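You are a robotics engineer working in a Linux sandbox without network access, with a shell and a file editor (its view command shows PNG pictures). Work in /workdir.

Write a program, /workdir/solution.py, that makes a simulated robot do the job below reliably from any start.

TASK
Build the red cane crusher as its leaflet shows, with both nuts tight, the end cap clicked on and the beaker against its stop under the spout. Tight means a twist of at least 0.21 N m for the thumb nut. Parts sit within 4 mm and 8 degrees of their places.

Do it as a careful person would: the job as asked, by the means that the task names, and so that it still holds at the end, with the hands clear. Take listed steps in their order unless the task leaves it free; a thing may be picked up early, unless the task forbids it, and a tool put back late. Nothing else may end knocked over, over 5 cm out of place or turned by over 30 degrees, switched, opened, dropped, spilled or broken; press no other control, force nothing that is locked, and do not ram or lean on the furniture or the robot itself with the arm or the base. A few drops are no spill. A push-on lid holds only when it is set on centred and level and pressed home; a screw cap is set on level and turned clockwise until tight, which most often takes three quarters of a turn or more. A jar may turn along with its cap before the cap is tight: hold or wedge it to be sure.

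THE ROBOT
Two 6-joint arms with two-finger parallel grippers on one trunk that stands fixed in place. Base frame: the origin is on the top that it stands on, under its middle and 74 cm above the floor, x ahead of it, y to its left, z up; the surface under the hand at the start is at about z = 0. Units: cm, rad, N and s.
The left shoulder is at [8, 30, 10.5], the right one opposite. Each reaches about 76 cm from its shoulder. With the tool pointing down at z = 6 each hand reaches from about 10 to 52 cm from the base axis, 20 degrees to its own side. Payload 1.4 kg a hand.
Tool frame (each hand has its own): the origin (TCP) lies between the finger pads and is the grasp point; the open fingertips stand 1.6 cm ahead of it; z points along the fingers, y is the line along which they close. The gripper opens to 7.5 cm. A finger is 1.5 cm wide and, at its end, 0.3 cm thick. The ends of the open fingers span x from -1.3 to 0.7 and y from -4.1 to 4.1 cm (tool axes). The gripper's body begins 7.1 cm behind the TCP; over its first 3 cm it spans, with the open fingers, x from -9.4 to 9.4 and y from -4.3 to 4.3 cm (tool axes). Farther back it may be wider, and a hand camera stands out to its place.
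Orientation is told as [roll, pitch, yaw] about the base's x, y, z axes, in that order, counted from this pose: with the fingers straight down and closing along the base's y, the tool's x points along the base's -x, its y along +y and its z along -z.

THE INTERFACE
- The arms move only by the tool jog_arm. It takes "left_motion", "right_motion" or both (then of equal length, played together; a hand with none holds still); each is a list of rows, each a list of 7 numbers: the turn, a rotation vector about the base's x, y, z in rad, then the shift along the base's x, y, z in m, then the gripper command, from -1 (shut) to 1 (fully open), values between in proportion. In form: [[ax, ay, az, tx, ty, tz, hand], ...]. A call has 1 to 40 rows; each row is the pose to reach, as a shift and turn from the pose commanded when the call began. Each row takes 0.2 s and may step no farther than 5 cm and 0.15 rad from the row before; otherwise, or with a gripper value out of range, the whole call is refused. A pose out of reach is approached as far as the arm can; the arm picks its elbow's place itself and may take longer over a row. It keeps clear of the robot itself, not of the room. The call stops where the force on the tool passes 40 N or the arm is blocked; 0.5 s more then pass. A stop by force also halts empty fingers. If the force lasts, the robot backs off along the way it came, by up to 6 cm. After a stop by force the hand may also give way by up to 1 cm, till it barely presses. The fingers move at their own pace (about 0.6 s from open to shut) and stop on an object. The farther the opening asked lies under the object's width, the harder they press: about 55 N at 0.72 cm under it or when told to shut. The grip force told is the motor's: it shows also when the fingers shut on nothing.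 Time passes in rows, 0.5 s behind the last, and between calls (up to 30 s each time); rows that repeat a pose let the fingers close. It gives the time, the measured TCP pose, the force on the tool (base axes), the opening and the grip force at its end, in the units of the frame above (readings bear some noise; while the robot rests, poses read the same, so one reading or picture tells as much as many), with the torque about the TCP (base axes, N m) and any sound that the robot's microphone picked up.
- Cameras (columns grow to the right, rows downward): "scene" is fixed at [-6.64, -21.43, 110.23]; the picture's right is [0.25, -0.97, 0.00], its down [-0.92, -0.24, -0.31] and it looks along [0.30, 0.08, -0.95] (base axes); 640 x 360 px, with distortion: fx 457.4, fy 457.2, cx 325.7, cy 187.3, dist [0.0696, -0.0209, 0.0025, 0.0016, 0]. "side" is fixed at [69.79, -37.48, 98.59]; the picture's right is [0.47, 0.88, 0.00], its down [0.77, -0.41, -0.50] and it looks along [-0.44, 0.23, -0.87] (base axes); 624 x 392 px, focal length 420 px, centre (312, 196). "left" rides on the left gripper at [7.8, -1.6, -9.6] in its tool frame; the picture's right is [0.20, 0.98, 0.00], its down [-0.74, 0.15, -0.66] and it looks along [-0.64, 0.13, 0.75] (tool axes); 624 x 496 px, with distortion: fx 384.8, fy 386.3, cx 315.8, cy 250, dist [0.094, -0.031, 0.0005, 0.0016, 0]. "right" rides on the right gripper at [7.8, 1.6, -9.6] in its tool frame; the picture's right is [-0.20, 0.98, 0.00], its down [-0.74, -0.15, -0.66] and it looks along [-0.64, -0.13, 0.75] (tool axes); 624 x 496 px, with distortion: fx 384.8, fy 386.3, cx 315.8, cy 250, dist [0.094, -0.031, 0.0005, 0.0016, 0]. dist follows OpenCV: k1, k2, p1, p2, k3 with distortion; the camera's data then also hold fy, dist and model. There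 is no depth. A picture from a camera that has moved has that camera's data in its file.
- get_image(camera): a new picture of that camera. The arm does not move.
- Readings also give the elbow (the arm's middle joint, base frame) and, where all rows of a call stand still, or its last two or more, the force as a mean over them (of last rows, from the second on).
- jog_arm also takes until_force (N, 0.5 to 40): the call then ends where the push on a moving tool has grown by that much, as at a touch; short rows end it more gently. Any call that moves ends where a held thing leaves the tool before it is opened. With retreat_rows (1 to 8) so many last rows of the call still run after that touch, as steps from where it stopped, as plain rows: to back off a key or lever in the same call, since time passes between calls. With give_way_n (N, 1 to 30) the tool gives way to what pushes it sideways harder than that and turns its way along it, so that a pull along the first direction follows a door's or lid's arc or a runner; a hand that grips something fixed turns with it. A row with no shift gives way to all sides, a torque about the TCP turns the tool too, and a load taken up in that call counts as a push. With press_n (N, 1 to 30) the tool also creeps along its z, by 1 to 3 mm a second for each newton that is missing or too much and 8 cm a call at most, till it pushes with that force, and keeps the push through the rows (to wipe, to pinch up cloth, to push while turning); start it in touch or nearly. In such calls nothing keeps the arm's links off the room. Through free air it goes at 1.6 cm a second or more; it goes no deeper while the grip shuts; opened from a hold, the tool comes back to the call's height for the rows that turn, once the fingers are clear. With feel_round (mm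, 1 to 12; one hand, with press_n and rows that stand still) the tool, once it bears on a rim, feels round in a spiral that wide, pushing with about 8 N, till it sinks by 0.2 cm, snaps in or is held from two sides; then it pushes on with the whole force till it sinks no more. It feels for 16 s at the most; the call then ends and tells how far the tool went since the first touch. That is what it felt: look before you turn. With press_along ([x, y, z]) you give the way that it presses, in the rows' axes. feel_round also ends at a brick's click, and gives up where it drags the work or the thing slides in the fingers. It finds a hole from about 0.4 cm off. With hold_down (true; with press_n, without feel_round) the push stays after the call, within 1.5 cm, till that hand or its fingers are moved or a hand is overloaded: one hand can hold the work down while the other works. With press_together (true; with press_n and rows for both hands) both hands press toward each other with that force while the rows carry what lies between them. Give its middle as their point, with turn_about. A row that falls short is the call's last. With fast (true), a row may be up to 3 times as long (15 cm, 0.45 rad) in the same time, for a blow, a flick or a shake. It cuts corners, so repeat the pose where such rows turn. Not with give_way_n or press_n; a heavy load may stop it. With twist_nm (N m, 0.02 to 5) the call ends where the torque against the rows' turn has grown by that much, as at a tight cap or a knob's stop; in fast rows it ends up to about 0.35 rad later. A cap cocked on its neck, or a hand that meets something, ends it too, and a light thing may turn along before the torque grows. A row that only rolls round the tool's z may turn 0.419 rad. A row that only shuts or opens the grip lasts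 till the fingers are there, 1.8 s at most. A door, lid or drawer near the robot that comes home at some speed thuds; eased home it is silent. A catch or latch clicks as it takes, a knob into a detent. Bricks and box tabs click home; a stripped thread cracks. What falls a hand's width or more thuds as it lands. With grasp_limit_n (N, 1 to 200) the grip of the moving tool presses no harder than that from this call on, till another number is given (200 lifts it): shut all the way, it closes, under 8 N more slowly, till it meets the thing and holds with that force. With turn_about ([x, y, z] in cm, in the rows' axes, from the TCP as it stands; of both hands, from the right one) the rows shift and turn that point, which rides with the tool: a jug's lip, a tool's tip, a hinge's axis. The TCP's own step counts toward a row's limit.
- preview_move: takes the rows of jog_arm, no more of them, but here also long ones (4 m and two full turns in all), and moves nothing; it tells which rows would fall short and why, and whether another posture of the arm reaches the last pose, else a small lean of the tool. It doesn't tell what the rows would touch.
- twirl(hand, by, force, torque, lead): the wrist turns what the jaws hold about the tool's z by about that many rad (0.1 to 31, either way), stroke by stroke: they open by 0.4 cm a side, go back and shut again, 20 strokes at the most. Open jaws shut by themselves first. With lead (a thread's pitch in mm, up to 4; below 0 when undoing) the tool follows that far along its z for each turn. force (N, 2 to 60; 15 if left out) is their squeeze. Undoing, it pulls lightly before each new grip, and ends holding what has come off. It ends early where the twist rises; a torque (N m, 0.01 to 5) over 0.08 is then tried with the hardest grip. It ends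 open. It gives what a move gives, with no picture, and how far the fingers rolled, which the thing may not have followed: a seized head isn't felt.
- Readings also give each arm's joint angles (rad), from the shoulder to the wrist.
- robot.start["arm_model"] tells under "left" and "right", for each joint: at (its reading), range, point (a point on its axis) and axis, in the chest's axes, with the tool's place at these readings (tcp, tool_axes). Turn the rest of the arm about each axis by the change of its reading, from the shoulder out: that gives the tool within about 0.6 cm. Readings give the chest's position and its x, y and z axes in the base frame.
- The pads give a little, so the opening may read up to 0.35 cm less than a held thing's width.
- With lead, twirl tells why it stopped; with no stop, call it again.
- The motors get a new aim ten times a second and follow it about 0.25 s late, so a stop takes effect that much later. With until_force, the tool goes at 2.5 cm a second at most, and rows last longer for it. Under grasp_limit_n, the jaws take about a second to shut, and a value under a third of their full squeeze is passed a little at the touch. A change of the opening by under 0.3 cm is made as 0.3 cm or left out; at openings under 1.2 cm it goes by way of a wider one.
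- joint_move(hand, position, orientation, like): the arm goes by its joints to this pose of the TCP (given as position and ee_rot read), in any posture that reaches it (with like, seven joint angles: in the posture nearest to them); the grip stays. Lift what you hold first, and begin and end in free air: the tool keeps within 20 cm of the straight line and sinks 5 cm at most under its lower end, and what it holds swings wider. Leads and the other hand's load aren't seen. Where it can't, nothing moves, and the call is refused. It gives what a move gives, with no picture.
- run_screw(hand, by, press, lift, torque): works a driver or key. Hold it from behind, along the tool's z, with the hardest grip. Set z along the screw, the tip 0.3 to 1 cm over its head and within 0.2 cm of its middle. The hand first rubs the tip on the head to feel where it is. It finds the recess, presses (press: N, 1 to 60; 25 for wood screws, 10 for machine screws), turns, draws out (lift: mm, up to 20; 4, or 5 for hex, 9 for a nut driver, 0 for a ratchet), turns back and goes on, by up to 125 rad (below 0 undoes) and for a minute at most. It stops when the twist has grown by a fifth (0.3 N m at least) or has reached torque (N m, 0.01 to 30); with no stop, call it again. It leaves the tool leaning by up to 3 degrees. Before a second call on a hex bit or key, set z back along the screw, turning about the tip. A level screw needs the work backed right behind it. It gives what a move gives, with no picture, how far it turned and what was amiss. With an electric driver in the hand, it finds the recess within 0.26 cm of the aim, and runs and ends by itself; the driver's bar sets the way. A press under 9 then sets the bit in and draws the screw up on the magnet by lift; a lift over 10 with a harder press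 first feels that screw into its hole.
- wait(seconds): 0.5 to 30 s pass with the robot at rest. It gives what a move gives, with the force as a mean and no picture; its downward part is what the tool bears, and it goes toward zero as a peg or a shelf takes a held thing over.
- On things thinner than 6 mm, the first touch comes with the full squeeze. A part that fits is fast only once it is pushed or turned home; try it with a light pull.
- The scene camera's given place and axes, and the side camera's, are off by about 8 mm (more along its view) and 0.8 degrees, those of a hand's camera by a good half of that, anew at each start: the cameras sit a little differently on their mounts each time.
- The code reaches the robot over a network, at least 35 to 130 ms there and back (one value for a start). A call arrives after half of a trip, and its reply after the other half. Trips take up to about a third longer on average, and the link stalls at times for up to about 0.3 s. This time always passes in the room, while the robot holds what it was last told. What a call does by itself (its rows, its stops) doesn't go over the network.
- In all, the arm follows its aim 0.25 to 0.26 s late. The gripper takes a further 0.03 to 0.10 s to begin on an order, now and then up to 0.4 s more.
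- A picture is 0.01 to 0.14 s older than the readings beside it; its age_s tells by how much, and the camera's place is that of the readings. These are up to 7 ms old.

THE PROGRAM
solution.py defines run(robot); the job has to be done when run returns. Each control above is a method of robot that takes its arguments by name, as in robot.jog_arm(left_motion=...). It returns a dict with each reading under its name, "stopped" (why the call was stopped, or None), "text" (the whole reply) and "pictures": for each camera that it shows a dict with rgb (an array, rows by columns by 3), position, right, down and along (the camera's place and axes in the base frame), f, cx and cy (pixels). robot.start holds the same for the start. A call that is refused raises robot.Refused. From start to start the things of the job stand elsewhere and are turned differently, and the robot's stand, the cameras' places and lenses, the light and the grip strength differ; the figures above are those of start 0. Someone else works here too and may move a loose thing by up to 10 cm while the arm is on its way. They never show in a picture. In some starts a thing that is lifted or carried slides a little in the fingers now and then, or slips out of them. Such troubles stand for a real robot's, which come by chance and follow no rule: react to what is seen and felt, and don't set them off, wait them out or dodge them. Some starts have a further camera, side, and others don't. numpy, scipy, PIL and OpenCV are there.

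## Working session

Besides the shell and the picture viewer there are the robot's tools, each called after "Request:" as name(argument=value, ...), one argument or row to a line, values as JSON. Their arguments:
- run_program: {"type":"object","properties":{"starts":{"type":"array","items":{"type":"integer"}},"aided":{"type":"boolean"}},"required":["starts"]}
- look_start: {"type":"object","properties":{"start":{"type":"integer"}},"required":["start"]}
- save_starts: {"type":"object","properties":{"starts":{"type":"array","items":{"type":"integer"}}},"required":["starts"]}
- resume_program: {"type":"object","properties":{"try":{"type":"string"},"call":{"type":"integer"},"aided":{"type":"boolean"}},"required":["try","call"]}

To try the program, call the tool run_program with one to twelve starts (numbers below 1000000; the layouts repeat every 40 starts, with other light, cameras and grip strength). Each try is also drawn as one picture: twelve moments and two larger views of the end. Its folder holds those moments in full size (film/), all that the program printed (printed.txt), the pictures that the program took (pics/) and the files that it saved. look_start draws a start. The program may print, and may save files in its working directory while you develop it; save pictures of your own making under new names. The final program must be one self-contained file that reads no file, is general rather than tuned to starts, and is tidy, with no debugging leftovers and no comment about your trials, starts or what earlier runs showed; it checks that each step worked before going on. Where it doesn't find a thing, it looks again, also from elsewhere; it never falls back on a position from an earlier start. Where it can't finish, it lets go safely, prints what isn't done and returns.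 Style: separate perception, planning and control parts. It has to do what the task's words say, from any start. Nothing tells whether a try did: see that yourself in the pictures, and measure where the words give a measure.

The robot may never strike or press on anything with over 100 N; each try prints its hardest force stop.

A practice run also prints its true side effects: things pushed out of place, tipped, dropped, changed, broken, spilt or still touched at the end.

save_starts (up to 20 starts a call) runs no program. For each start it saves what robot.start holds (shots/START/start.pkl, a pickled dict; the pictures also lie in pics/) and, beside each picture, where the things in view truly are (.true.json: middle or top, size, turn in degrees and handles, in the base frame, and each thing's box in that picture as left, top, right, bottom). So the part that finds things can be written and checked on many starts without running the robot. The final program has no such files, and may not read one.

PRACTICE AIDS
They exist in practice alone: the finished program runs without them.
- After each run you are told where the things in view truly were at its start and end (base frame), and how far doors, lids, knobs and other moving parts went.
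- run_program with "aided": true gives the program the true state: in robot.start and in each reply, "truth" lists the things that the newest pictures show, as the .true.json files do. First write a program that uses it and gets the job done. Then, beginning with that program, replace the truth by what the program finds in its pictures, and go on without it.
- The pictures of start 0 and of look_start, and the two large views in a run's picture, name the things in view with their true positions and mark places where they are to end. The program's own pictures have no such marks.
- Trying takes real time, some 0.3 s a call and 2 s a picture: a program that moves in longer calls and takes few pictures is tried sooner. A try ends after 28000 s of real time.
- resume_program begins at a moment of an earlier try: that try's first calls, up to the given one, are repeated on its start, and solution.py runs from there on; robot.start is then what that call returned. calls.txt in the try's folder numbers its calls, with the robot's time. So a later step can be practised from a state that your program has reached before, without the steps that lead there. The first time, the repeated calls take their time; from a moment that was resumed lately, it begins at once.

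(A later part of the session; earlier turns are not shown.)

```bash
cd /workdir && cat src/d_sight.py; cat tmp/r1_117.txt; ls tmp/r*.py | head -20
```

```text
# ======================================================================================================================
# Perception: matching shapes with pictures
# ======================================================================================================================

BORDER = 50


def doubt(turn, shift):
    """A covariance of a pose from the spreads of its turn and of its shift."""
    return np.diag(np.r_[np.ones(3) * turn, np.ones(3) * shift] ** 2)


@dataclass(eq=False)
class Frame:
    """An uncertain pose, told in its parent's frame."""
    at: np.ndarray
    cov: np.ndarray
    parent: object = None

    def world(self):
        return self.parent.world() @ self.at if self.parent else self.at

    def chain(self):
        return [self] + (self.parent.chain() if self.parent else [])


def sample(image, pixels):
    flat = pixels.reshape(len(pixels), -1, 2).astype(np.float32)
    values = cv2.remap(image, flat, None, cv2.INTER_LINEAR, borderMode=cv2.BORDER_REPLICATE)
    return values.reshape(pixels.shape[:-1] + image.shape[2:])


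class Picture:
    """A picture with its lens, its camera's frame and the balls of the robot that may hide things in it."""

    def __init__(self, shot, hand, read, frame, robot_balls):
        self.rgb, self.hand, self.read, self.frame = shot["rgb"], hand, read, frame
        self.place_robot(robot_balls)
        self.focal = np.array([shot["f"], shot.get("fy", shot["f"])])
        self.centre = np.array([shot["cx"], shot["cy"]])
        self.dist = np.array(shot.get("dist", np.zeros(5)), float)
        self.size = np.array(self.rgb.shape[1::-1])

    def place_robot(self, balls):
        """Keeps the balls of the robot's pieces, each as middles and radii, in the camera's frame."""
        middles, radii = (np.concatenate(column) for column in zip(*balls))
        self.robot_balls = carry(inverse(self.frame.world()), middles), radii

    def eye(self):
        return self.frame.world()[:3, 3]

    def project(self, points):
        """Pixels and depths of points."""
        local = carry(inverse(self.frame.world()), np.reshape(points, (-1, 3))).reshape(np.shape(points))
        x, y = np.moveaxis(np.clip(local[..., :2] / np.maximum(local[..., 2:], 0.5), -1.4, 1.4), -1, 0)
        k1, k2, p1, p2, k3 = self.dist
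        r2 = x * x + y * y
        gain = 1 + r2 * (k1 + r2 * (k2 + r2 * k3))
        bent = np.stack([x * gain + 2 * p1 * x * y + p2 * (r2 + 2 * x * x),
                         y * gain + 2 * p2 * x * y + p1 * (r2 + 2 * y * y)], -1)
        return bent * self.focal + self.centre, local[..., 2]

    def slopes(self, pixels):
        """x / z and y / z in the camera's frame for pixels."""
        lens = np.array([[self.focal[0], 0, self.centre[0]], [0, self.focal[1], self.centre[1]], [0, 0, 1]])
        return cv2.undistortPoints(np.array(pixels, float).reshape(-1, 1, 2), lens, self.dist)[:, 0]

    def faces(self, point, size=0.0):
        """Whether a ball may lie in the picture."""
        pixel, depth = self.project(point)
        return 3 < depth < 75 and np.all(np.abs(pixel - self.size / 2) < self.size / 2 + size * self.focal / depth)

    def shows(self, points, border=4, pad=0.18):
        """Which points lie in the picture and not behind the robot."""
        pixels, depth = self.project(points)
        seen = (depth > 3) & np.all((pixels > border) & (pixels < self.size - 1 - border), -1)
        if seen.any():
            balls, radii = self.robot_balls[0], self.robot_balls[1] + pad
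            rays = carry(inverse(self.frame.world()), points[seen])
            near = in_the_way(balls, radii, rays) & (norm(balls) > radii + 2.3)
            along = unit(rays) @ balls[near].T
            seen[seen] = ~np.any((dot(balls[near], balls[near]) - along ** 2 < radii[near] ** 2) & (along > 0)
                                 & (along < norm(rays, True)), 1)
        return seen

    def clear_of_robot(self, pad=5):
        """A mask of the pixels that do not show the robot."""
        mask = np.full(self.rgb.shape[:2], 255, np.uint8)
        middles, radii = self.robot_balls
        (pixels, depths), ranges = self.project(carry(self.frame.world(), middles)), norm(middles)
        for k in np.flatnonzero((depths > 0.55 * ranges) & (ranges > radii + 2.5)):
            size = self.focal[0] * radii[k] * ranges[k] / depths[k] ** 2
            cv2.circle(mask, pixels[k].astype(int), int(size + pad), 0, -1)
        return mask

    @functools.lru_cache(10)
    def tones(self):
        """Log brightness and two log colour ratios, smoothed."""
        mix = np.array([[0.3, 0.5, 0.2], [1.3, -1.3, 0.0], [0.45, 0.45, -0.9]], np.float32)
        return cv2.GaussianBlur(cv2.transform(cv2.log(self.rgb + np.float32(22)), mix), (0, 0), 0.8)

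    @functools.lru_cache(10)
    def ridges(self):
        """Each pixel's edge as a vector at twice its angle, of a length that levels off at one; with a border."""
        gx, gy = (cv2.Scharr(self.tones(), cv2.CV_32F, d, 1 - d, scale=1 / 32) for d in (1, 0))
        xx, yy, xy = (cv2.GaussianBlur(cv2.transform(a * b, np.ones((1, 3))), (0, 0), 0.7)
                      for a, b in ((gx, gx), (gy, gy), (gx, gy)))
        floor = max(0.022 ** 2, 3 * float(np.percentile((xx + yy)[::4, ::4], 30)))
        scale = floor + 0.6 * (xx + yy) + 0.6 * cv2.GaussianBlur(xx + yy, (0, 0), 2.5)
        return cv2.copyMakeBorder(cv2.merge([(xx - yy) / scale, 2 * xy / scale]), *[BORDER] * 4, cv2.BORDER_CONSTANT)

    def hues(self):
        """Warmth, reddishness and log brightness."""
        mix = np.array([[1, 0, -1], [1, -2, 1], [0.3, 0.5, 0.2]], np.float32)
        return cv2.transform(cv2.log(cv2.GaussianBlur(self.rgb, (0, 0), 1.0) + np.float32(12)), mix)


def in_the_way(middles, radii, rays):
    """Which balls may meet any of the rays; all are told from the eye."""
    sight = rays.mean(0)
    share = np.clip(middles @ sight / (sight @ sight), 0, 1)
    return norm(middles - share[:, None] * sight) < radii + norm(rays - sight).max()


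def unhidden(points, eye, solids):
    """Which points no solid hides from the eye."""
    seen, rays = np.ones(len(points), bool), points - eye
    if len(points) and len(solids):
        middles, halves = np.array([s.at[:3, 3] for s in solids]), np.array([s.half for s in solids])
        for solid in itertools.compress(solids, in_the_way(middles - eye, norm(halves), rays)):
            enter, leave = solid.span(eye, rays)
            seen &= ~((enter < leave - 1e-6) & (enter < 1) & (leave > 0))
    return seen


class Outline:
    """The edges of a shape that a picture should show."""

    def __init__(self, picture, shape, frame, screens=()):
        self.picture, self.frame = picture, frame
        at = frame.world()
        eye = carry(inverse(at), picture.eye())
        rows = shape.edges(eye)
        stride = max(1, int(2.5 * norm(eye - shape.middle) / picture.focal[0] / shape.pitch))
        rows = rows[::stride]
        rows = rows[unhidden(rows[:, :3] + 0.025 * rows[:, 6:9], eye, shape.fine)]
        whole = len(rows)
        points = carry(at, rows[:, :3] + 0.025 * rows[:, 6:9])
        seen = picture.shows(points)
        seen[seen] = unhidden(points[seen], picture.eye(), screens)
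        self.rows, self.share = rows[seen], seen.sum() / max(whole, 1)
        self.rows[:, 9] *= stride

    def take_in(self, others):
        """Adds the edges of outlines whose frames ride on this one's."""
        self.rows = np.concatenate([self.rows] + [Shape.placed(other.rows, other.frame.at) for other in others])
        return self

    def lay(self):
        """Points, pixels, normals in the picture and weights of the edge samples, as the frames stand now."""
        at = self.frame.world()
        points = carry(at, self.rows[:, :3])
        pixels, _ = self.picture.project(points)
        along = (self.picture.project(points + 0.01 * self.rows[:, 3:6] @ at[:3, :3].T)[0] - pixels) / 0.01
        weights = np.minimum(1.0, norm(along) * self.rows[:, 9] / 4)
        return points, pixels, unit(along)[:, ::-1] * [1, -1], weights

    def scores(self, reach=0, step=1):
        """The summed edge response for each shift in the picture, on a square of `reach` steps, and the weight."""
        _, pixels, normals, weights = self.lay()
        if not len(pixels):
            return np.zeros((2 * reach + 1,) * 2, np.float32), 0.0
        twice = (np.c_[normals[:, 0] ** 2 - normals[:, 1] ** 2, 2 * normals.prod(1)] * weights[:, None])
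        if not reach:
            return np.sum(sample(self.picture.ridges(), pixels[None] + BORDER)[0] * twice, keepdims=True), weights.sum()
        span = 2 * reach * step + 1
        windows = np.lib.stride_tricks.sliding_window_view(self.picture.ridges(), (span, span), (0, 1))
        columns, rows = np.round(np.clip(pixels, 0, self.picture.size - 1)).astype(int).T + BORDER - reach * step
        found = windows[..., ::step, ::step][rows, columns]
        return np.einsum("nkab,nk->ab", found, twice.astype(np.float32)), weights.sum()

    def misses(self, reach):
        """Points, normals and weights of the samples, with how many pixels off the nearest good edge lies. Beyond a
        reach of 3 pixels the outline is matched as a whole."""
        points, pixels, normals, weights = self.lay()
        if reach > 3:
            shifts = lattice(*[np.arange(-reach, reach + 1)] * 2)[:, ::-1]
            scores, weight = self.scores(reach)
            merit = cv2.GaussianBlur(scores, (0, 0), 0.7).ravel() * (1 - 0.15 * dot(shifts, shifts) / reach ** 2)
            trust = np.clip(merit.max() / (weight + 2), 0, 1)
            return points, normals, weights * trust, normals @ shifts[merit.argmax()]
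        steps = np.arange(-reach - 1.0, reach + 1.25, 0.5)
        line = pixels[:, None] + steps[:, None] * normals[:, None]
        aside = 1.2 * normals[:, None, ::-1] * [1, -1]
        tones = sum(sample(self.picture.tones(), line + k * aside) for k in (-1, 0, 1)) / 3
        slope, steps = norm(tones[:, 2:] - tones[:, :-2]), steps[1:-1]
        peak = (slope[:, 1:-1] >= slope[:, :-2]) & (slope[:, 1:-1] > slope[:, 2:])
        merit = peak * np.sqrt(slope[:, 1:-1]) * np.exp(-0.8 * (steps[1:-1] / reach) ** 2)
        row, k = np.arange(len(points)), merit.argmax(1) + 1
        before, top, after = (slope[row, k + d] for d in (-1, 0, 1))
        miss = steps[k] + 0.25 * (after - before) / np.maximum(2 * top - before - after, 1e-6)
        return points, normals, weights * peak.any(1) * top ** 2 / (top ** 2 + 0.025 ** 2), np.clip(miss, -9, 9)

    def pulls(self, points, normals):
        """For each frame on which the samples depend, how its step moves them along their normals (pixels)."""
        camera = self.picture.frame.world()
        local = carry(inverse(camera), points)
        rate = np.c_[normals, -dot(normals, local[:, :2]) / local[:, 2]] * self.picture.focal[0] / local[:, 2:]
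        rate = rate @ camera[:3, :3].T
        mine, cameras = self.frame.chain(), self.picture.frame.chain()
        for frame in mine + cameras:
            sign = (frame in mine) - (frame in cameras)
            if sign:
                axes = frame.parent.world()[:3, :3] if frame.parent else np.eye(3)
                yield frame, sign * np.c_[np.cross(points - frame.world()[:3, 3], rate) @ axes, rate @ axes]


def agreement(outlines):
    """How well outlines lie on edges, from about 0 to 1, and how much edge there is to tell by."""
    total, weight = np.sum([(0.0, 0.0)] + [(s[0, 0], w) for s, w in (o.scores() for o in outlines)], 0)
    return total / (weight + 2), weight


def edge_terms(outlines, frames, reach):
    """For all edge samples: how each step of the frames moves them, their weights and their misses."""
    terms = []
    for outline in outlines:
        points, normals, weights, misses = outline.misses(reach)
        rates = np.zeros((len(points), len(frames), 6), np.float32)
        for frame, pull in outline.pulls(points, normals):
            if frame in frames:
                rates[:, frames.index(frame)] = pull
        terms.append((rates.reshape(len(points), -1), weights / (1 + weights.sum() / 150), misses))
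    return (np.concatenate(column) for column in zip(*terms))


def settle(outlines, priors=None, reaches=(3, 2.5, 2, 1.6, 1.6), keep=True):
    """Moves the frames so that the outlines lie on edges. With `keep`, what was learnt goes into their covariances."""
    outlines = [o for o in outlines if len(o.rows) > 3]
    frames = list(dict.fromkeys(f for o in outlines for f in o.frame.chain() + o.picture.frame.chain()))
    frames = [f for f in frames if f.cov is not None]
    if not frames:
        return
    priors = {f: (priors or {}).get(f, f.at) for f in frames}
    stiffness = block_diag(*[np.linalg.inv(f.cov) for f in frames])
    for reach in reaches:
        rates, weights, misses = edge_terms(outlines, frames, reach)
        back = stiffness @ np.concatenate([step_between(f.at, priors[f]) for f in frames])
        step = np.zeros(len(back))
        for width in (0.6, 0.4, 0.3):
            trusted = rates.T * (weights / (1 + ((misses - rates @ step) / (width * reach)) ** 2) ** 1.5)
            knowledge = stiffness + trusted @ rates
            step = np.linalg.solve(knowledge, back + trusted @ misses)
        for frame, move in zip(frames, step.reshape(-1, 6)):
            frame.at = nudged(frame.at, move)
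    if keep:
        cov = np.linalg.inv(knowledge).reshape(len(frames), 6, len(frames), 6)
        for k, frame in enumerate(frames):
            frame.cov = cov[k, :, k]


def seek(shape, at, pictures, shifts, screens=(), bonus=None):
    """The shift of a pose at which a shape's edges best meet the pictures': (evidence, shifted pose). `bonus` gives
    further scores for the shifts in a picture."""
    middle, frame, total = carry(at, shape.middle), Frame(at, None), np.zeros(len(shifts))
    for picture in pictures:
        pixels = picture.project(np.r_[[middle], middle + shifts])[0]
        offsets = pixels[1:] - pixels[0]
        step = 1 if np.abs(offsets).max() < 14 else 2
        reach = int(min(np.abs(offsets).max() + 2, BORDER) / step)
        scores, weight = Outline(picture, shape, frame, screens).scores(reach, step)
        scores = (cv2.dilate(scores, None) + scores) / 2 + (bonus(at, picture, reach, step) if bonus else 0)
        total += sample(scores, (offsets / step + reach)[None])[0] - 0.2 * weight
    return total.max(), shifted(at, shifts[total.argmax()])


def refine(shape, at, pictures, screens, cov, reaches=(3, 2.5, 2)):
    """A shape's frame settled on pictures, with the weight of its edges and their agreement. The cameras give way as
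    far as they are in doubt, and are put back."""
    frame = Frame(at, cov)
    priors = {each: each.at for each in [frame] + [picture.frame for picture in pictures]}
    for part in (reaches[:2], reaches[2:]):
        outlines = [Outline(picture, shape, frame, screens) for picture in pictures]
        settle(outlines, priors, part, keep=False)
    fit, weight = agreement(outlines)
    for picture in pictures:
        picture.frame.at = priors[picture.frame]
    return weight, fit, frame


45 base [29.08 22.14 -0.  ] -93.79643528272065 27.993584156036377
card 648 626.23
stand [48.99 34.43] -5.48 0.69 from [48.21 31.32] -5.5
stand [68.11 79.48] 179.84 0.76 from [48.5  77.64] 0.0
stand [ 67.42 -15.21] 179.58 0.79 from [ 48.   -14.86] 0.0
tmp/r1.py
tmp/r10.py
tmp/r11.py
tmp/r2.py
tmp/r3.py
tmp/r4.py
tmp/r5.py
tmp/r6.py
tmp/r7.py
tmp/r8.py
tmp/r9.py
```

```bash
cd /workdir && cat src/j_hands.py; cat tmp/r4.py 2>/dev/null | head -40
```

```text
FREE = 2.3


class Hands:
    """Moves the hands among the things on the table, and takes and lets go of parts."""

    def __init__(self, robot):
        self.drive, self.rng = Driver(robot), np.random.default_rng(0)
        self.arms, self.scene, self.held = self.drive.arms, Scene(), {}
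        self.unseen, self.floor = [block((43, 90), (-100, 100), (0, 27.5))], 19.0
        self.last_seen = None

    def holds(self, hand):
        """Whether there is something between the fingers."""
        drive = self.drive
        return drive.readings[f"{hand}_grip_force"] > 4 and drive.opening(hand) > drive.asked[hand] + 0.08

    def picture(self, hand):
        picture = self.drive.picture(hand)
        call_roll(self.scene, picture)
        return picture

    def forget(self, part):
        """Takes a part off the scene, to be sought round where it was."""
        self.scene.parts.remove(part)
        self.last_seen = part.kind, part.middle()

    def in_tool(self, hand):
        """The held part's pose in the tool frame."""
        return self.arms[hand].mount() @ self.held[hand].frame.at

    def riding(self, hand, *openings):
        balls = [hand_balls(hand, opening) for opening in openings or [self.drive.opening(hand)]]
        if hand in self.held:
            own = self.held[hand].kind.balls
            balls.append(np.c_[carry(self.in_tool(hand), own[:, :3]), own[:, 3]])
        return np.concatenate(balls)

    def balls(self, hand, q=None):
        return self.arms[hand].balls(self.drive.joints(hand) if q is None else q, self.riding(hand))

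    def space(self, hand, *openings, without=()):
        return Space(self.arms[hand], self.riding(hand, *openings), self.scene.solids(without) + self.unseen,
                     self.balls(OTHER[hand]), self.floor)

    def park(self, hand):
        """Swings an arm out of the way; with a load, only as far as the table is clear under it."""
        goal = PARK
        if hand in self.held:
            postures = PARK + np.outer(np.arange(0, 1.7, 0.1), np.eye(6)[0])
            aside = SIDE[hand] * (self.arms[hand].tool(postures) - self.scene.base.frame.at)[:, 1, 3]
            goal = postures[np.argmax(aside < 50)]
        if travel_between(self.drive.joints(hand), goal) > 0.1:
            self.go(hand, goal, tidy=False)

    def make_room(self, hand, postures):
        """Parks the other arm if it stands near any of the postures."""
        near = Space(self.arms[hand], self.riding(hand), [], self.balls(OTHER[hand]), floor=-99)
        alone = Space(self.arms[hand], self.riding(hand), [], floor=-99)
        if np.any(near.clearance(postures, 3.0) < alone.clearance(postures, 3.0) - 0.01):
            self.park(OTHER[hand])

    def go(self, hand, goal, opening=None, tidy=True):
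        """Takes an arm to a posture, clear of everything; the fingers change their opening in free air."""
        drive, start = self.drive, self.drive.joints(hand)
        if tidy:
            self.make_room(hand, start + (goal - start) * np.linspace(0.2, 1, 9)[:, None])
        openings = [drive.opening(hand)] + [opening] * (opening is not None)
        space, wide = self.space(hand), self.space(hand, *openings)
        unfound = {kind for kind in self.scene.missing() if kind.shape.size > 3}
        laden = hand in self.held and travel_between(start, goal) > 0.6 and unfound <= {self.held[hand].kind}
        if not laden and wide.line_is_free(start, goal, np.clip(wide.clearance([start, goal]).min() - 0.05, 0.8, FREE)):
            drive.follow(hand, [start, goal], opening=opening)
            return
        out = space.way_out(start, 1.0, self.rng)
        out += wide.way_out(out[-1], FREE, self.rng)[1:]
        into = wide.way_out(goal, FREE, self.rng)[::-1]
        try:
            between = laden and wide.low_way(out[-1], into[0], self.rng) or wide.path(out[-1], into[0], self.rng)
        except Trouble:
            if not tidy:
                raise
            self.park(OTHER[hand])
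            between = self.space(hand, *openings).path(out[-1], into[0], self.rng)
        drive.follow(hand, out, 7.0)
        drive.follow(hand, between, 14.0 if drive.load[hand] > 0.1 else 20.0, opening)
        drive.follow(hand, into, 7.0)

    def withdraw(self, hand, gap=1.5):
        self.drive.follow(hand, self.space(hand).way_out(self.drive.joints(hand), gap, self.rng), 7.0)

    def approach(self, hand, part, grip, grasp):
        """The opening, and the step back from a grasp, with which the fingers best get round a part."""
        arm, best = self.arms[hand], (-np.inf,)
        up = unit(Z - grasp[:3, 1] * grasp[2, 1])
        backs = [rot_about(grasp[:3, 1], turn) @ unit(share * up - (1 - share) * grasp[:3, 2]) * length
                 for share, turn in ((0, 0), (0.5, 0), (1, 0), (0, 0.5), (0, -0.5)) for length in (5.0, 3.5, 2.5)]
        steps = np.array([0, 0.15, 0.3, 0.5, 0.75, 1])[:, None, None] * backs
        q = arm.joints_for(shifted(grasp, steps)).reshape(-1, 6)
        for more in (2.0, 1.3, 0.8, 0.5):
            opening = min(grip.width + more, FULL_OPENING)
            space = Space(arm, hand_balls(hand, opening), self.scene.solids())
            gaps = space.clearance(q, 1.5, SLOPE).reshape(6, -1)
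            merits = 3 * np.minimum(gaps.min(0), 0.6) + np.minimum(gaps, 0.9).mean(0) + gaps[-1] + 0.1 * norm(backs)
            merits += 0.1 * more - 0.01 * np.arange(len(backs))
            if merits.max() > best[0]:
                best = merits.max(), gaps[:, merits.argmax()].min(), opening, backs[merits.argmax()]
        if best[1] < -GRAZE - 0.1:
            raise Trouble(f"no room for the fingers round the {part.kind.name}")
        return best[2:]

    def pinch(self, hand, part, grip):
        """Shuts the fingers on a part. Tells by how much they then stand wider than the grip's width."""
        self.drive.fingers(hand, max(grip.width - grip.slack - (0.45 if part.kind is BEAKER else 1.0), 0))
        log("closed", part.kind.name, round(self.drive.opening(hand) - grip.width, 2), self.drive.readings[f"{hand}_grip_force"])
        return self.drive.opening(hand) - grip.width

    def take_over(self, hand, part, grip):
        """Checks that the fingers have got a part, which from then on rides with the hand's camera."""
        drive, kind = self.drive, part.kind
        if not -0.45 - grip.slack < drive.opening(hand) - grip.width < 0.2:
            drive.fingers(hand, min(max(grip.width, drive.opening(hand)) + 1.0, FULL_OPENING))
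            raise Missed(f"the fingers did not get the {kind.name}")
        held = inverse(drive.tool(hand)) @ part.frame.world()
        point, axis = carry(held, grip.point), held[:3, 2]
        square = rot_onto(axis, axis if grip.slack else unit(axis * [1, 0, 1]))
        held = shifted(turn_about(point, square) @ held, -point[1] * Y)
        mount = self.arms[hand].mount()
        turn = np.kron(np.eye(2), mount[:3, :3])
        cov = doubt(np.array([0.7, 2, 0.7]) * DEG, (0.12, 0.05, 0.12))
        cov[:3, :3] += np.outer(axis, axis) * (4 * DEG) ** 2 * (kind.fold > 0)
        part.frame = Frame(inverse(mount) @ held, turn.T @ cov @ turn, Frame(drive.tool(hand) @ mount, None))
        self.scene.parts.remove(part)
        self.held[hand] = part

    def let_go(self, hand, more=0.7):
        """Opens the fingers a little; the part stays where it is."""
        part, at = self.held[hand], self.drive.tool(hand) @ self.in_tool(hand)
        self.drive.relax(hand)
        self.drive.fingers(hand, min(self.drive.opening(hand) + 0.1 + more, FULL_OPENING))
        del self.held[hand]
        part.loosen(at)
        self.scene.parts.append(part)
        return part


exec(open('/workdir/dev/lib.py').read())
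import copy
log=lambda *a:None
def state(C): return ({h:C.arms[h].values.copy() for h in HANDS},C.strays.copy(),C.points.copy())
def restore(C,s):
    for h in HANDS: C.arms[h].values=s[0][h].copy()
    C.strays=s[1].copy();C.points=s[2].copy();C._place_cameras()
def zfree(S,P,parts):
    out=[]
    for p in parts:
        sc=S.screens([p]);v=best_views(P,p.middle(),2.,6,sc);at=p.frame.at;c=carry(at,p.kind.corners)[:,2].min();lv=min(S.levels(p.middle(),6 if p.kind is PLATE else 1.5),key=lambda l:abs(l-c))
        f=refine(p.kind.shape,at,v,sc,doubt([.002,.002,.05],[.6,.6,.6]),(4,3,3,2.5,2))[2];out.append(carry(f.at,p.kind.corners)[:,2].min()-lv)
    return np.array(out)
for s in sys.argv[1:]:
    run='044_start'+s;t0=time.time();P,M=final_pics(run,1,125);P=P[:45]
    C=Calibration(M,P);reball(P,M);B=Part(BASE,Frame(find_base(P),None));C.anchor([B],(20,10,5,3,3,3,3,3,3,2.5,2.5,2))
    for p in P: p.frame.cov=None
    pickle.dump(({h:M[h].values for h in HANDS},[p.frame.at for p in P],B.frame.at,C.points[C.sure]),open(f'/workdir/tmp/V{run}.pkl','wb'))
    S=Scene(B,wood_hues(P));find_fixtures(S,P,C.points[C.sure]);s0=state(C);b0=B.frame.at.copy();p0=C.points[C.sure].copy();sure=C.sure.copy()
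    boards=[Part(Kind('board',sh,fold=1),f) for sh,f in S.boards];t1=time.time()
    C.anchor([B]+boards,(5,4,3,3,2.5,2));s1=state(C);t1=time.time()-t1
    find_plain_parts(S,P,(3,60),B.frame.at[1,3]+np.array([-58,62]));level=[p for p in S.parts if p.kind is not GEAR and abs(p.frame.at[2,2])>.9999]
    z1=zfree(S,P,level);miss=[k.name for k in S.missing()]
    C.anchor([B]+level,(3,3,2.5,2,1.6));s2=state(C);z2=zfree(S,P,level)
    def dz(a,b):
        q=b[2][sure];k=(q[:,2]<25)&(q[:,0]<65)&(q[:,0]>0)&(q[:,2]>-2);d=(a[2][sure]-q)[k,2];A=np.c_[np.ones(k.sum()),q[k,0]-27,q[k,1]-B.frame.at[1,3],q[k,2]];w=np.linalg.lstsq(A,d,rcond=None)[0]
        return np.array([w[0]+31*w[2],w[0]-31*w[2],w[0]+12*w[1],w[0]-12*w[1]])
    print(s,'base-only L/R/far/near',dz(s0,s2),'boards',dz(s1,s2),len(boards),miss,'%.0f %.0f'%(t1,time.time()-t0));print('   z1 rms %.2f max %.2f  z2 rms %.2f max %.2f'%(z1.std(),np.abs(z1).max(),z2.std(),np.abs(z2).max()),flush=True)
    d=dict(v2=1,values={h:M[h].values for h in HANDS},cams=[p.frame.at for p in P],base=S.base.frame.at,wood=S.wood,boards=[(1 if len(sh.fine)>1 else -1,fr.at) for sh,fr in S.boards],stands=[fr.at for _,fr in S.stands],clutter=[(c.at,c.half,c.round) for c in S.clutter],parts=[(p.kind.name,p.frame.at) for p in S.parts])
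    pickle.dump(d,open(f'/workdir/tmp/W{run}.pkl','wb'))
```

```bash
cd /workdir && cat > tmp/s2.py <<'E'
# full offline survey of a final run -> tmp/W<run>.pkl
exec(open('/workdir/dev/lib.py').read())
log=lambda *a:None
for run in sys.argv[1:]:
    P,M=final_pics(run,1,125);P=P[:45]
    C=Calibration(M,P);reball(P,M);B=Part(BASE,Frame(find_base(P),None));C.anchor([B],(20,10,5,3,3,3,3,3,3,2.5,2.5,2))
    S=Scene(B,wood_hues(P))
    for p in P: p.frame.cov=None
    find_fixtures(S,P,C.points[C.sure])
    find_plain_parts(S,P,(3,60),S.base.frame.at[1,3]+np.array([-58,62]))
    level=[p for p in S.parts if p.kind is not GEAR and abs(p.frame.at[2,2])>.9999]
    for p in level: p.frame.at=grounded(S,p.kind,p.frame.at,.6)
    C.anchor([B]+level,(6,5,4,4,4,3,3,3,2.5,2,1.6));print(run,B.frame.at[:3,3],yaw_of(B.frame.at)/DEG);showm(M)
    for p in S.parts: print('  ',p.kind.name,p.middle())
    d=dict(v2=1,values={h:M[h].values for h in HANDS},cams=[p.frame.at for p in P],base=S.base.frame.at,wood=S.wood,boards=[(1 if len(sh.fine)>1 else -1,fr.at) for sh,fr in S.boards],stands=[fr.at for _,fr in S.stands],clutter=[(c.at,c.half,c.round) for c in S.clutter],parts=[(p.kind.name,p.frame.at) for p in S.parts])
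    pickle.dump(d,open(f'/workdir/tmp/W{run}.pkl','wb'))
E
python3 tmp/s2.py 045_start117; cat src/i_drive.py; cat tmp/r10.py
```

```text
045_start117 [29.1  22.11  0.01] -93.78311881097619
   left off [ 0.21  0.25 -0.2   1.23  0.04 -1.9 ] sag [0.   0.04 0.09 0.3  0.81 0.5 ] mount [ 0.09 -0.29  0.06] [-0.06  0.24  0.24] foot [ 0.05 -0.76 -0.21] [-0.08  0.04  0.08]
   right off [ 0.23 -0.16  0.71  1.22  2.25  1.61] sag [0.   0.05 0.09 0.19 0.81 0.5 ] mount [-0.15 -0.29  0.07] [ 0.25  0.19 -0.23] foot [-0.07 -0.72  0.23] [-0.14 -0.05  0.17]
   thumb nut [14.86  2.35  0.75]
   thumb nut [20.31 -3.63  1.95]
   bush [25.89 46.93  2.02]
   bush [29.76 68.77  0.92]
   bush [31.43 59.96  2.02]
   bush [27.36 54.86  2.02]
   bush [21.12 54.91  2.01]
   bush [41.26 34.95  0.85]
   sleeve [ 33.89 -18.58   5.35]
   long roll [19.09 42.97  8.38]
   sleeve [ 33.52 -12.75   5.35]
   top plate [40.69 -7.02  2.6 ]
   end cap [ 17.31 -13.28   1.85]
   short roll [15.62 60.82  5.65]
# ======================================================================================================================
# Control: moving the arms
# ======================================================================================================================

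class Driver:
    """Moves the arms, keeps their readings and takes their pictures. Postures are true joints unless called read."""
    STIFFNESS = np.array([250.0, 250.0, 250.0, 10.0, 10.0, 10.0])
    LAG = np.array([0.05, 0.1, 0.1, 0.28, 0.25, 0.3]) * DEG

    def __init__(self, robot):
        self.robot, self.readings = robot, dict(robot.start)
        self.lenses = {hand: robot.start["pictures"][hand] for hand in HANDS}
        self.arms, self.drawn = ({hand: Arm(hand) for hand in HANDS} for _ in range(2))
        self.aim = {hand: self.read(hand) for hand in HANDS}
        self.lead = {hand: np.zeros(6) for hand in HANDS}
        self.push = {hand: np.zeros(3) for hand in HANDS}
        self.asked = dict.fromkeys(HANDS, FULL_OPENING)
        self.load = dict.fromkeys(HANDS, 0.0)
        self.wish = {hand: self.joints(hand) for hand in HANDS}
        self.misses = {hand: [] for hand in HANDS}
        self.sounds, self.halted = [], set()

    def read(self, hand):
        axes = Rotation.from_euler("xyz", self.readings[f"{hand}_ee_rot"]).as_matrix() @ TOOL_DOWN
        return self.drawn[hand].joints_for(pose(self.readings[f"{hand}_position"], axes))

    def joints(self, hand):
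        return self.arms[hand].true_joints(self.read(hand), self.load[hand])

    def give(self, hand, q):
        """By how much the load and the push keep the joints from their aims."""
        arm = self.arms[hand]
        pushing = self.push[hand] @ arm.jacobian(q, arm.tool(q)[..., :3, 3])[..., 3:, :] / 100
        return (arm.torques(q, self.load[hand]) - arm.torques(q) - pushing) / self.STIFFNESS

    def relax(self, hand):
        """Aims the arm where it is, so that it neither bears nor presses on anything."""
        q = self.joints(hand)
        self.load[hand], self.push[hand] = 0.0, np.zeros(3)
        self.play(hand, [q] * 2)

    def tool(self, hand):
        return self.arms[hand].tool(self.joints(hand))

    def opening(self, hand):
        return self.readings[f"{hand}_opening"]

    def force(self, hand):
        return norm(self.readings[f"{hand}_ft_force"])

    def snapped(self):
        """Whether something was heard to snap on, and not to pop off after that."""
        return next((sound != "pop" for sound in self.sounds[::-1] if sound in ("snap", "click", "pop")), False)

    def balls(self, hand):
        return self.arms[hand].balls(self.joints(hand), hand_balls(hand, self.opening(hand)))

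    def picture(self, hand):
        shot = self.robot.get_image(camera=hand)["pictures"][hand]
        frame = Frame(self.tool(hand) @ self.arms[hand].mount(), doubt(0.2 * DEG, 0.08))
        return Picture(shot, hand, self.read(hand), frame, [self.balls(each) for each in HANDS])

    def play(self, hand, postures, openings=None, **options):
        """Aims at one posture after the other, 0.2 s each. Returns why the arm stopped early, or None. After such a
        stop, the arm takes its load up again by and by."""
        postures = np.array(postures)
        if np.isnan(postures).any():
            raise Trouble(f"the {hand} arm cannot reach there")
        ramp = min(len(postures), 6) if hand in self.halted else 1
        shares = np.minimum(np.arange(1, len(postures) + 1) / ramp, 1)[:, None]
        aims = self.arms[hand].read_joints(postures, self.load[hand]) - shares * self.give(hand, postures)
        self.halted.discard(hand)
        for aim, step in zip(aims, np.diff(postures, axis=0, prepend=[self.wish[hand]])):
            self.lead[hand] = np.clip(self.lead[hand] + step, -self.LAG, self.LAG)
            aim[:] = np.clip(aim + self.lead[hand], JOINT_LOW - 0.012, JOINT_HIGH + 0.012)
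        self.wish[hand] = postures[-1]
        openings = np.broadcast_to(self.asked[hand] if openings is None else openings, len(aims))
        steps = step_between(*(self.drawn[hand].tool(q) for q in (np.r_[[self.aim[hand]], aims[:-1]], aims)))
        counts = np.ceil(np.maximum(norm(steps[:, :3]) / 0.135, norm(steps[:, 3:]) / 4.5) + 1e-9).astype(int)
        aims = np.concatenate([np.linspace(a, b, count + 1)[1:]
                               for a, b, count in zip([self.aim[hand], *aims], aims, counts)])
        openings = np.repeat(np.clip(openings, 0, FULL_OPENING), counts)
        for first in range(0, len(aims), 40):
            part = slice(first, first + 40)
            rows = step_between(self.drawn[hand].tool(self.aim[hand]), self.drawn[hand].tool(aims[part]))
            rows = np.c_[rows[:, :3], rows[:, 3:] / 100, 2 * openings[part] / FULL_OPENING - 1]
            try:
                reply = self.robot.jog_arm(**{f"{hand}_motion": rows.tolist()}, **options)
            except self.robot.Refused as refusal:
                raise Trouble(f"a move of the {hand} arm was refused ({refusal})") from refusal
            self.readings = {**self.readings, **reply}
            self.sounds += [reply["heard"]] if reply.get("heard") else []
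            self.aim[hand], self.asked[hand] = aims[part][-1], openings[part][-1]
            stopped = reply["stopped"] or next((key for key in reply if "as far as" in key or "short" in key), None)
            if stopped:
                for what in BODY, OTHER_ARM:
                    self.arms[hand].shy[what] += 1.0 * (f"meet the {what}" in reply["text"])
                self.aim[hand], self.wish[hand] = self.read(hand), self.joints(hand)
                self.halted.add(hand)
                self.misses[hand].clear()
                return stopped
        return None

    def fingers(self, hand, opening):
        self.play(hand, [self.wish[hand]] * 3, opening)

    def follow(self, hand, way, speed=20.0, opening=None):
        """Goes along postures in free air at about `speed` cm a second, slowing down at each of them."""
        if len(way) < 2:
            return
        postures = []
        for a, b in zip(way, way[1:]):
            sweep = np.abs(b - a) @ [35, 30, 28, 20, 15, 10]
            count = int(np.ceil(0.62 * sweep / (0.2 * speed))) + 1
            share = np.linspace(0, 1, count + 1)[1:, None]
            postures += list(a + (b - a) * (0.4 * share + 0.6 * share ** 2 * (3 - 2 * share)))
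        stopped = self.play(hand, postures + [way[-1]], opening) or self.true_up(hand)
        if stopped:
            reached = travel_between(np.array(postures), self.joints(hand)).argmin()
            if "reach" in stopped and reached > 1:
                self.play(hand, postures[max(reached - 4, 0):reached][::-1])
            raise Trouble(f"the {hand} arm stopped on its way ({stopped})")

    def true_up(self, hand):
        """If an arm in free air rests well off its aim, or time and again a little off it, the robot has moved that
        aim; this sets it right again."""
        arm, wish, misses = self.arms[hand], self.wish[hand], self.misses[hand]
        miss = step_between(self.tool(hand), arm.tool(wish))
        log("miss" * int(norm(miss[3:]) > 0.3), hand, miss * [57, 57, 57, 1, 1, 1], self.readings[f"{hand}_ft_force"])
        if self.force(hand) > 12:
            return None
        if max(norm(miss[3:]), 15 * norm(miss[:3])) < 0.7:
            misses[:] = misses[-3:] + [miss] * (self.load[hand] < 0.1)
            if len(misses) < 3 or norm(np.median(misses, 0)[3:]) < 0.2:
                return None
            miss = np.median(misses, 0) * [0.5, 0.5, 0.5, 1, 1, 1]
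        log("TRUE UP", hand, miss * [57, 57, 57, 1, 1, 1])
        misses.clear()
        self.aim[hand] = self.aim[hand] - np.linalg.pinv(arm.jacobian(wish, arm.tool(wish)[:3, 3])) @ miss
        return self.play(hand, [wish] * 2)

    def line(self, hand, goal, start=None, step=0.5):
        """The postures that take the tool straight to a pose."""
        arm = self.arms[hand]
        start = arm.tool(self.wish[hand]) if start is None else start
        whole = step_between(start, goal)
        count = int(max(norm(whole[3:]), 12 * norm(whole[:3])) / step) + 1
        q = arm.joints_for(nudged(start, whole * np.linspace(0, 1, count + 1)[1:, None]))
        if arm.room(q).min() < -0.01:
            raise Trouble(f"the {hand} arm cannot reach along its line")
        return q

    def reach(self, hand, goal, speed=5.0):
        """Takes the tool straight to a pose nearby."""
        stopped = self.play(hand, self.line(hand, goal, step=0.2 * speed))
        if stopped:
            raise Trouble(f"the {hand} arm stopped on its way ({stopped})")


exec(open('/workdir/dev/lib.py').read())
log=snap=lambda *a:None
run='044_start104';d=pickle.load(open(f'/workdir/tmp/W{run}.pkl','rb'));M=models()
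for h in HANDS: M[h].values=d['values'][h]
S=unpack_scene(d);S.parts=[];p=Part(BUSH,Frame(S.base.frame.at,None));S.parts.append(p);ims=[]
for seat,lo,hi in ((0,177,181),(0,184,188),(0,217,222),(0,224,228),(0,232,236),(0,246,250),(1,217,222),(2,246,250),(0,750,752)):
    P,M=final_pics(run,lo,hi,M);p.sit(SEATS[seat],S.base);L=[]
    log=lambda *a:L.append(a) if a[0]=='VERIFY' else None
    at=find_in_seat(S,p,P);t0=time.time();m=find_askew(S,p,P);r=inverse(S.base.frame.at)@m.part.frame.at
    print(seat,lo,len(P),at is not None,np.round(L[-1][2:4],2),'brass',np.round([brass_on(S,p,x) for x in P],2),'askew',round(m.evidence),round(m.fit,2),r[:3,3]-SEATS[seat].place,'tilt %.0f'%(np.arccos(r[2,2])/DEG),r[:2,2],'%.1f s'%(time.time()-t0))
    if seat==0: ims+=[draw(Outline(x,BUSH.shape,m.part.frame),200,1.5) for x in P]
mont(ims,9,'/workdir/tmp/a.png',1)
```

```bash
cd /workdir && grep -n "LONG_ROLL =" -A8 src/c_shape.py; grep -n "^def roll" -A22 src/c_shape.py; cat > tmp/s3.py <<'E'
exec(open('/workdir/dev/lib.py').read())
log=lambda *a:print(*[np.round(x,2) if isinstance(x,(np.ndarray,float)) else x for x in a],flush=True);snap=lambda *a:None
run='045_start117';d=pickle.load(open(f'/workdir/tmp/W{run}.pkl','rb'));M=models()
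for h in HANDS: M[h].values=d['values'][h]
S=unpack_scene(d);roll=[p for p in S.parts if p.kind is LONG_ROLL][0];S.parts=[p for p in S.parts if p.kind is not BUSH]
for k in range(3):
    p=Part(BUSH,Frame(S.base.frame.at,None));p.sit(SEATS[k],S.base,.25);S.parts.append(p)
P={p.n:p for p in final_pics(run,260,313,M)[0]}
def fix(ns,op,load):
    q={h:PARK for h in HANDS}
    for n in ns: q[P[n].hand]=M[P[n].hand].true_joints(P[n].read,load*(P[n].hand=='left'))
    for n in ns:
        p=P[n];p.frame.at=M[p.hand].tool(q[p.hand])@M[p.hand].mount();p.place_robot([M[h].balls(q[h],hand_balls(h,op if h=='left' else 7.5)) for h in HANDS]);p.tool=M[p.hand].tool(q[p.hand])
    return [P[n] for n in ns]
ims=[]
def show(p,things):
    im=(255*(p.rgb[:,:,::-1]/255.)**0.8).astype(np.uint8);im=cv2.resize(im,None,fx=2,fy=2)
    for t in things:
        for x in Outline(p,t.kind.shape,t.frame,S.screens([t])).lay()[1]: cv2.circle(im,tuple(np.round((x*2+.5)*16).astype(int)),16,(255,255,0) if t.kind is not LONG_ROLL else (0,255,0),-1,cv2.LINE_AA,4)
    ims.append(np.ascontiguousarray(im[::-1,::-1]))
find_crusher(S,fix((271,272),3.5,0))
for n,span in ((275,1.),(277,.3)):
    p,=fix((n,),3,0);fit,fr=find_nearby(roll,p,S.screens([roll]),span,True);print(n,fit,fr.at[:3,3],fr.at[:3,2],'tool',p.tool[:3,3],p.tool[:3,2]);roll.frame=fr
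show(p,[roll])
tool=shifted(p.tool,(roll.frame.at[:3,3]-p.tool[:3,3])*[1,1,0]);
p,=fix((282,),.8,LONG_ROLL.mass);print('tool',p.tool[:3,3],p.tool[:3,2],LONG_ROLL.mass)
mount=M['left'].mount();held=inverse(shifted(p.tool,-way_off(S,roll)))@roll.frame.world();print('held',held[:3,3],held[:3,2],way_off(S,roll))
turn=np.kron(np.eye(2),mount[:3,:3]);cov=doubt(np.array([.7,2,.7])*DEG,(.12,.05,.12));cov[:3,:3]+=np.outer(held[:3,2],held[:3,2])*(4*DEG)**2
roll.frame=Frame(inverse(mount)@held,turn.T@cov@turn,p.frame);S.parts.remove(roll)
find_in_hand(roll,[p],mount);show(p,[roll]);h=mount@roll.frame.at;print('held',h[:3,3],h[:3,2])
for ns in ((287,288),(291,292),(296,297),(302,303)):
    pp=fix(ns,.8,LONG_ROLL.mass);print('tool',pp[0].tool[:3,3],pp[0].tool[:3,2])
    find_in_hand(roll,pp[:1],mount);f=find_crusher(S,pp,roll)
    if f[roll][0]<.55: find_in_hand(roll,pp,mount,S.screens());find_crusher(S,pp,roll)
    at=inverse(S.base.frame.at@pose(SEATS[3].place))@roll.frame.world();h=mount@roll.frame.at
    print(ns,'off',at[:3,3],'tilt',at[:2,2]/DEG,'held',h[:3,3],h[:3,2],'base',S.base.frame.at[:3,3])
    for p in pp: show(p,[S.base,roll])
mont(ims,4,'/workdir/tmp/a.png',.4)
E
python3 tmp/s3.py
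```

```text
210:LONG_ROLL = Kind("long roll", _roll_shape(14.4), SHORT_ROLL.signs, (0, 90), 0,
211-                 SHORT_ROLL.grips + [Grip((0, 0, 12.0), 1.18, 0.4, effort=0.4)], ((90, 90),), 0.3)
212-ROLLS = (SHORT_ROLL, LONG_ROLL)
213-RIBS = Shape([tube(2.1, 1.9, 7.0, smooth=True)], pitch=0.3,
214-             lines=[(2.1 * out + 1.9 * Z, 2.1 * out + 7 * Z, out) for out in heading(np.arange(18) * np.pi / 9)])
215-SLEEVE = Kind("sleeve", Shape([tube(0.94, 0, 8.3, 0.55)]), ("black", "grey", "thin"), (0, 90), 0,
216-              [Grip((0, 0, 6.6), 1.88, 0.4), Grip((0, 0, 4.2), 1.88)], ((0, 0), (90, 90)), 0.03)
217-PLATE = Kind("top plate", _plate_shape(), ("red",), (0,), 1,
218-             [Grip((x, 0, 0.4), 6.0, past=(0.65, 0.65), turns=2) for x in (0, -3, 3, -6.6, 6.6)]
measure l 0.52/1057 r 0.57/804 bias [-0.2   0.17 -0.08  0.1   0.07 -0.15] [-0.13 -0.02  0.1   0.02  0.01  0.08]
275 0.8220237231601077 [19.13 43.18  1.19] [-0.01 -0.01  1.  ] tool [17.68 39.32 14.04] [ 0.08  0.24 -0.97]
277 0.8049509896797604 [19.08 43.12  1.18] [-0.   -0.01  1.  ] tool [18.61 41.66 11.55] [ 0.1   0.25 -0.96]
tool [18.78 42.41 12.98] [ 0.1   0.25 -0.96] 0.3
held [1.73 0.   9.17] [-0.25 -0.01 -0.97] [0.  0.  2.5]
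hold 0.76 [ 0.34  0.48 -0.14  0.13  0.01  0.03] 1
held [1.86 0.02 9.2 ] [-0.26  0.   -0.97]
tool [34.13 22.12 21.1 ] [ 0.29 -0.05 -0.96]
hold 0.29 [ 0.11 -0.39  0.06 -0.03  0.03  0.02] 1
measure l 0.50/412 r 0.43/844 held l 0.25/144 held r 0.05/71 bias [ 0.18 -0.22  0.06  0.1   0.06  0.02] [ 0.17 -0.1   0.1   0.02 -0.01  0.01]
hold 0.25 [-0.19  0.01 -0.02 -0.03  0.01  0.04] 2
measure l 0.51/403 r 0.43/826 held l 0.30/145 held r 0.12/73 bias [-0.02  0.17  0.02  0.07  0.03  0.01] [-0.19 -0.28  0.1  -0.02 -0.07  0.12]
(287, 288) off [-0.75  1.31  2.93] tilt [ 1.63 -3.36] held [2.07 0.09 9.72] [-0.24 -0.01 -0.97] base [29.03 22.09  0.01]
tool [34.81 22.04 20.8 ] [ 0.35 -0.07 -0.94]
hold 0.26 [ 0.36 -0.27 -0.14 -0.01 -0.06  0.01] 1
measure l 0.51/353 r 0.43/851 held l 0.21/148 held r -0.07/67 bias [ 0.17 -0.14  0.01 -0.07  0.03  0.02] [ 0.18  0.33 -0.01  0.03  0.06 -0.05]
hold 0.17 [ 0.07 -0.05  0.05 -0.01 -0.    0.01] 2
measure l 0.50/357 r 0.44/855 held l 0.21/148 held r -0.07/67 bias [-0.    0.05 -0.03  0.01  0.01  0.02] [ 0.09 -0.03  0.06  0.01 -0.01 -0.03]
(291, 292) off [-0.43  2.4   2.73] tilt [ 0.07 -7.25] held [2.05 0.   9.73] [-0.24  0.01 -0.97] base [29.03 22.06  0.01]
tool [31.86 20.54 20.68] [ 0.19 -0.12 -0.97]
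hold 0.13 [ 0.18  0.09  0.14 -0.05  0.04  0.07] 1
measure l 0.67/683 r 0.42/796 held l 0.19/139 held r 0.07/91 bias [ 0.07 -0.14 -0.11  0.12  0.04 -0.08] [ 0.31  0.26 -0.04  0.01 -0.04 -0.05]
hold 0.19 [ 0.   -0.33 -0.01 -0.03 -0.   -0.01] 2
measure l 0.67/687 r 0.43/780 held l 0.19/140 held r 0.10/91 bias [ 0.03 -0.    0.07  0.   -0.02  0.01] [ 0.14  0.01 -0.03 -0.   -0.04 -0.04]
(296, 297) off [ 1.91 -1.48  2.55] tilt [-3.24  1.78] held [1.72 0.03 9.64] [-0.23  0.   -0.97] base [29.   22.08  0.01]
tool [33.43 21.03 20.89] [ 0.21 -0.14 -0.97]
hold 0.25 [-0.04 -0.37 -0.06 -0.02 -0.01 -0.04] 1
measure l 0.65/503 r 0.39/816 held l 0.24/143 held r 0.10/65 bias [ 0.1  -0.11 -0.12  0.08 -0.   -0.07] [ 0.29  0.22  0.06  0.01  0.02 -0.05]
hold 0.31 [ 0.07 -0.28  0.03 -0.   -0.    0.03] 2
measure l 0.66/491 r 0.42/786 held l 0.28/142 held r 0.23/87 bias [ 0.02 -0.06  0.02 -0.02 -0.01 -0.02] [ 0.09  0.04 -0.02  0.01 -0.02 -0.03]
(302, 303) off [1.56 0.31 2.54] tilt [-4.19 -0.59] held [1.75 0.03 9.88] [-0.22  0.   -0.98] base [28.98 22.08  0.01]
```

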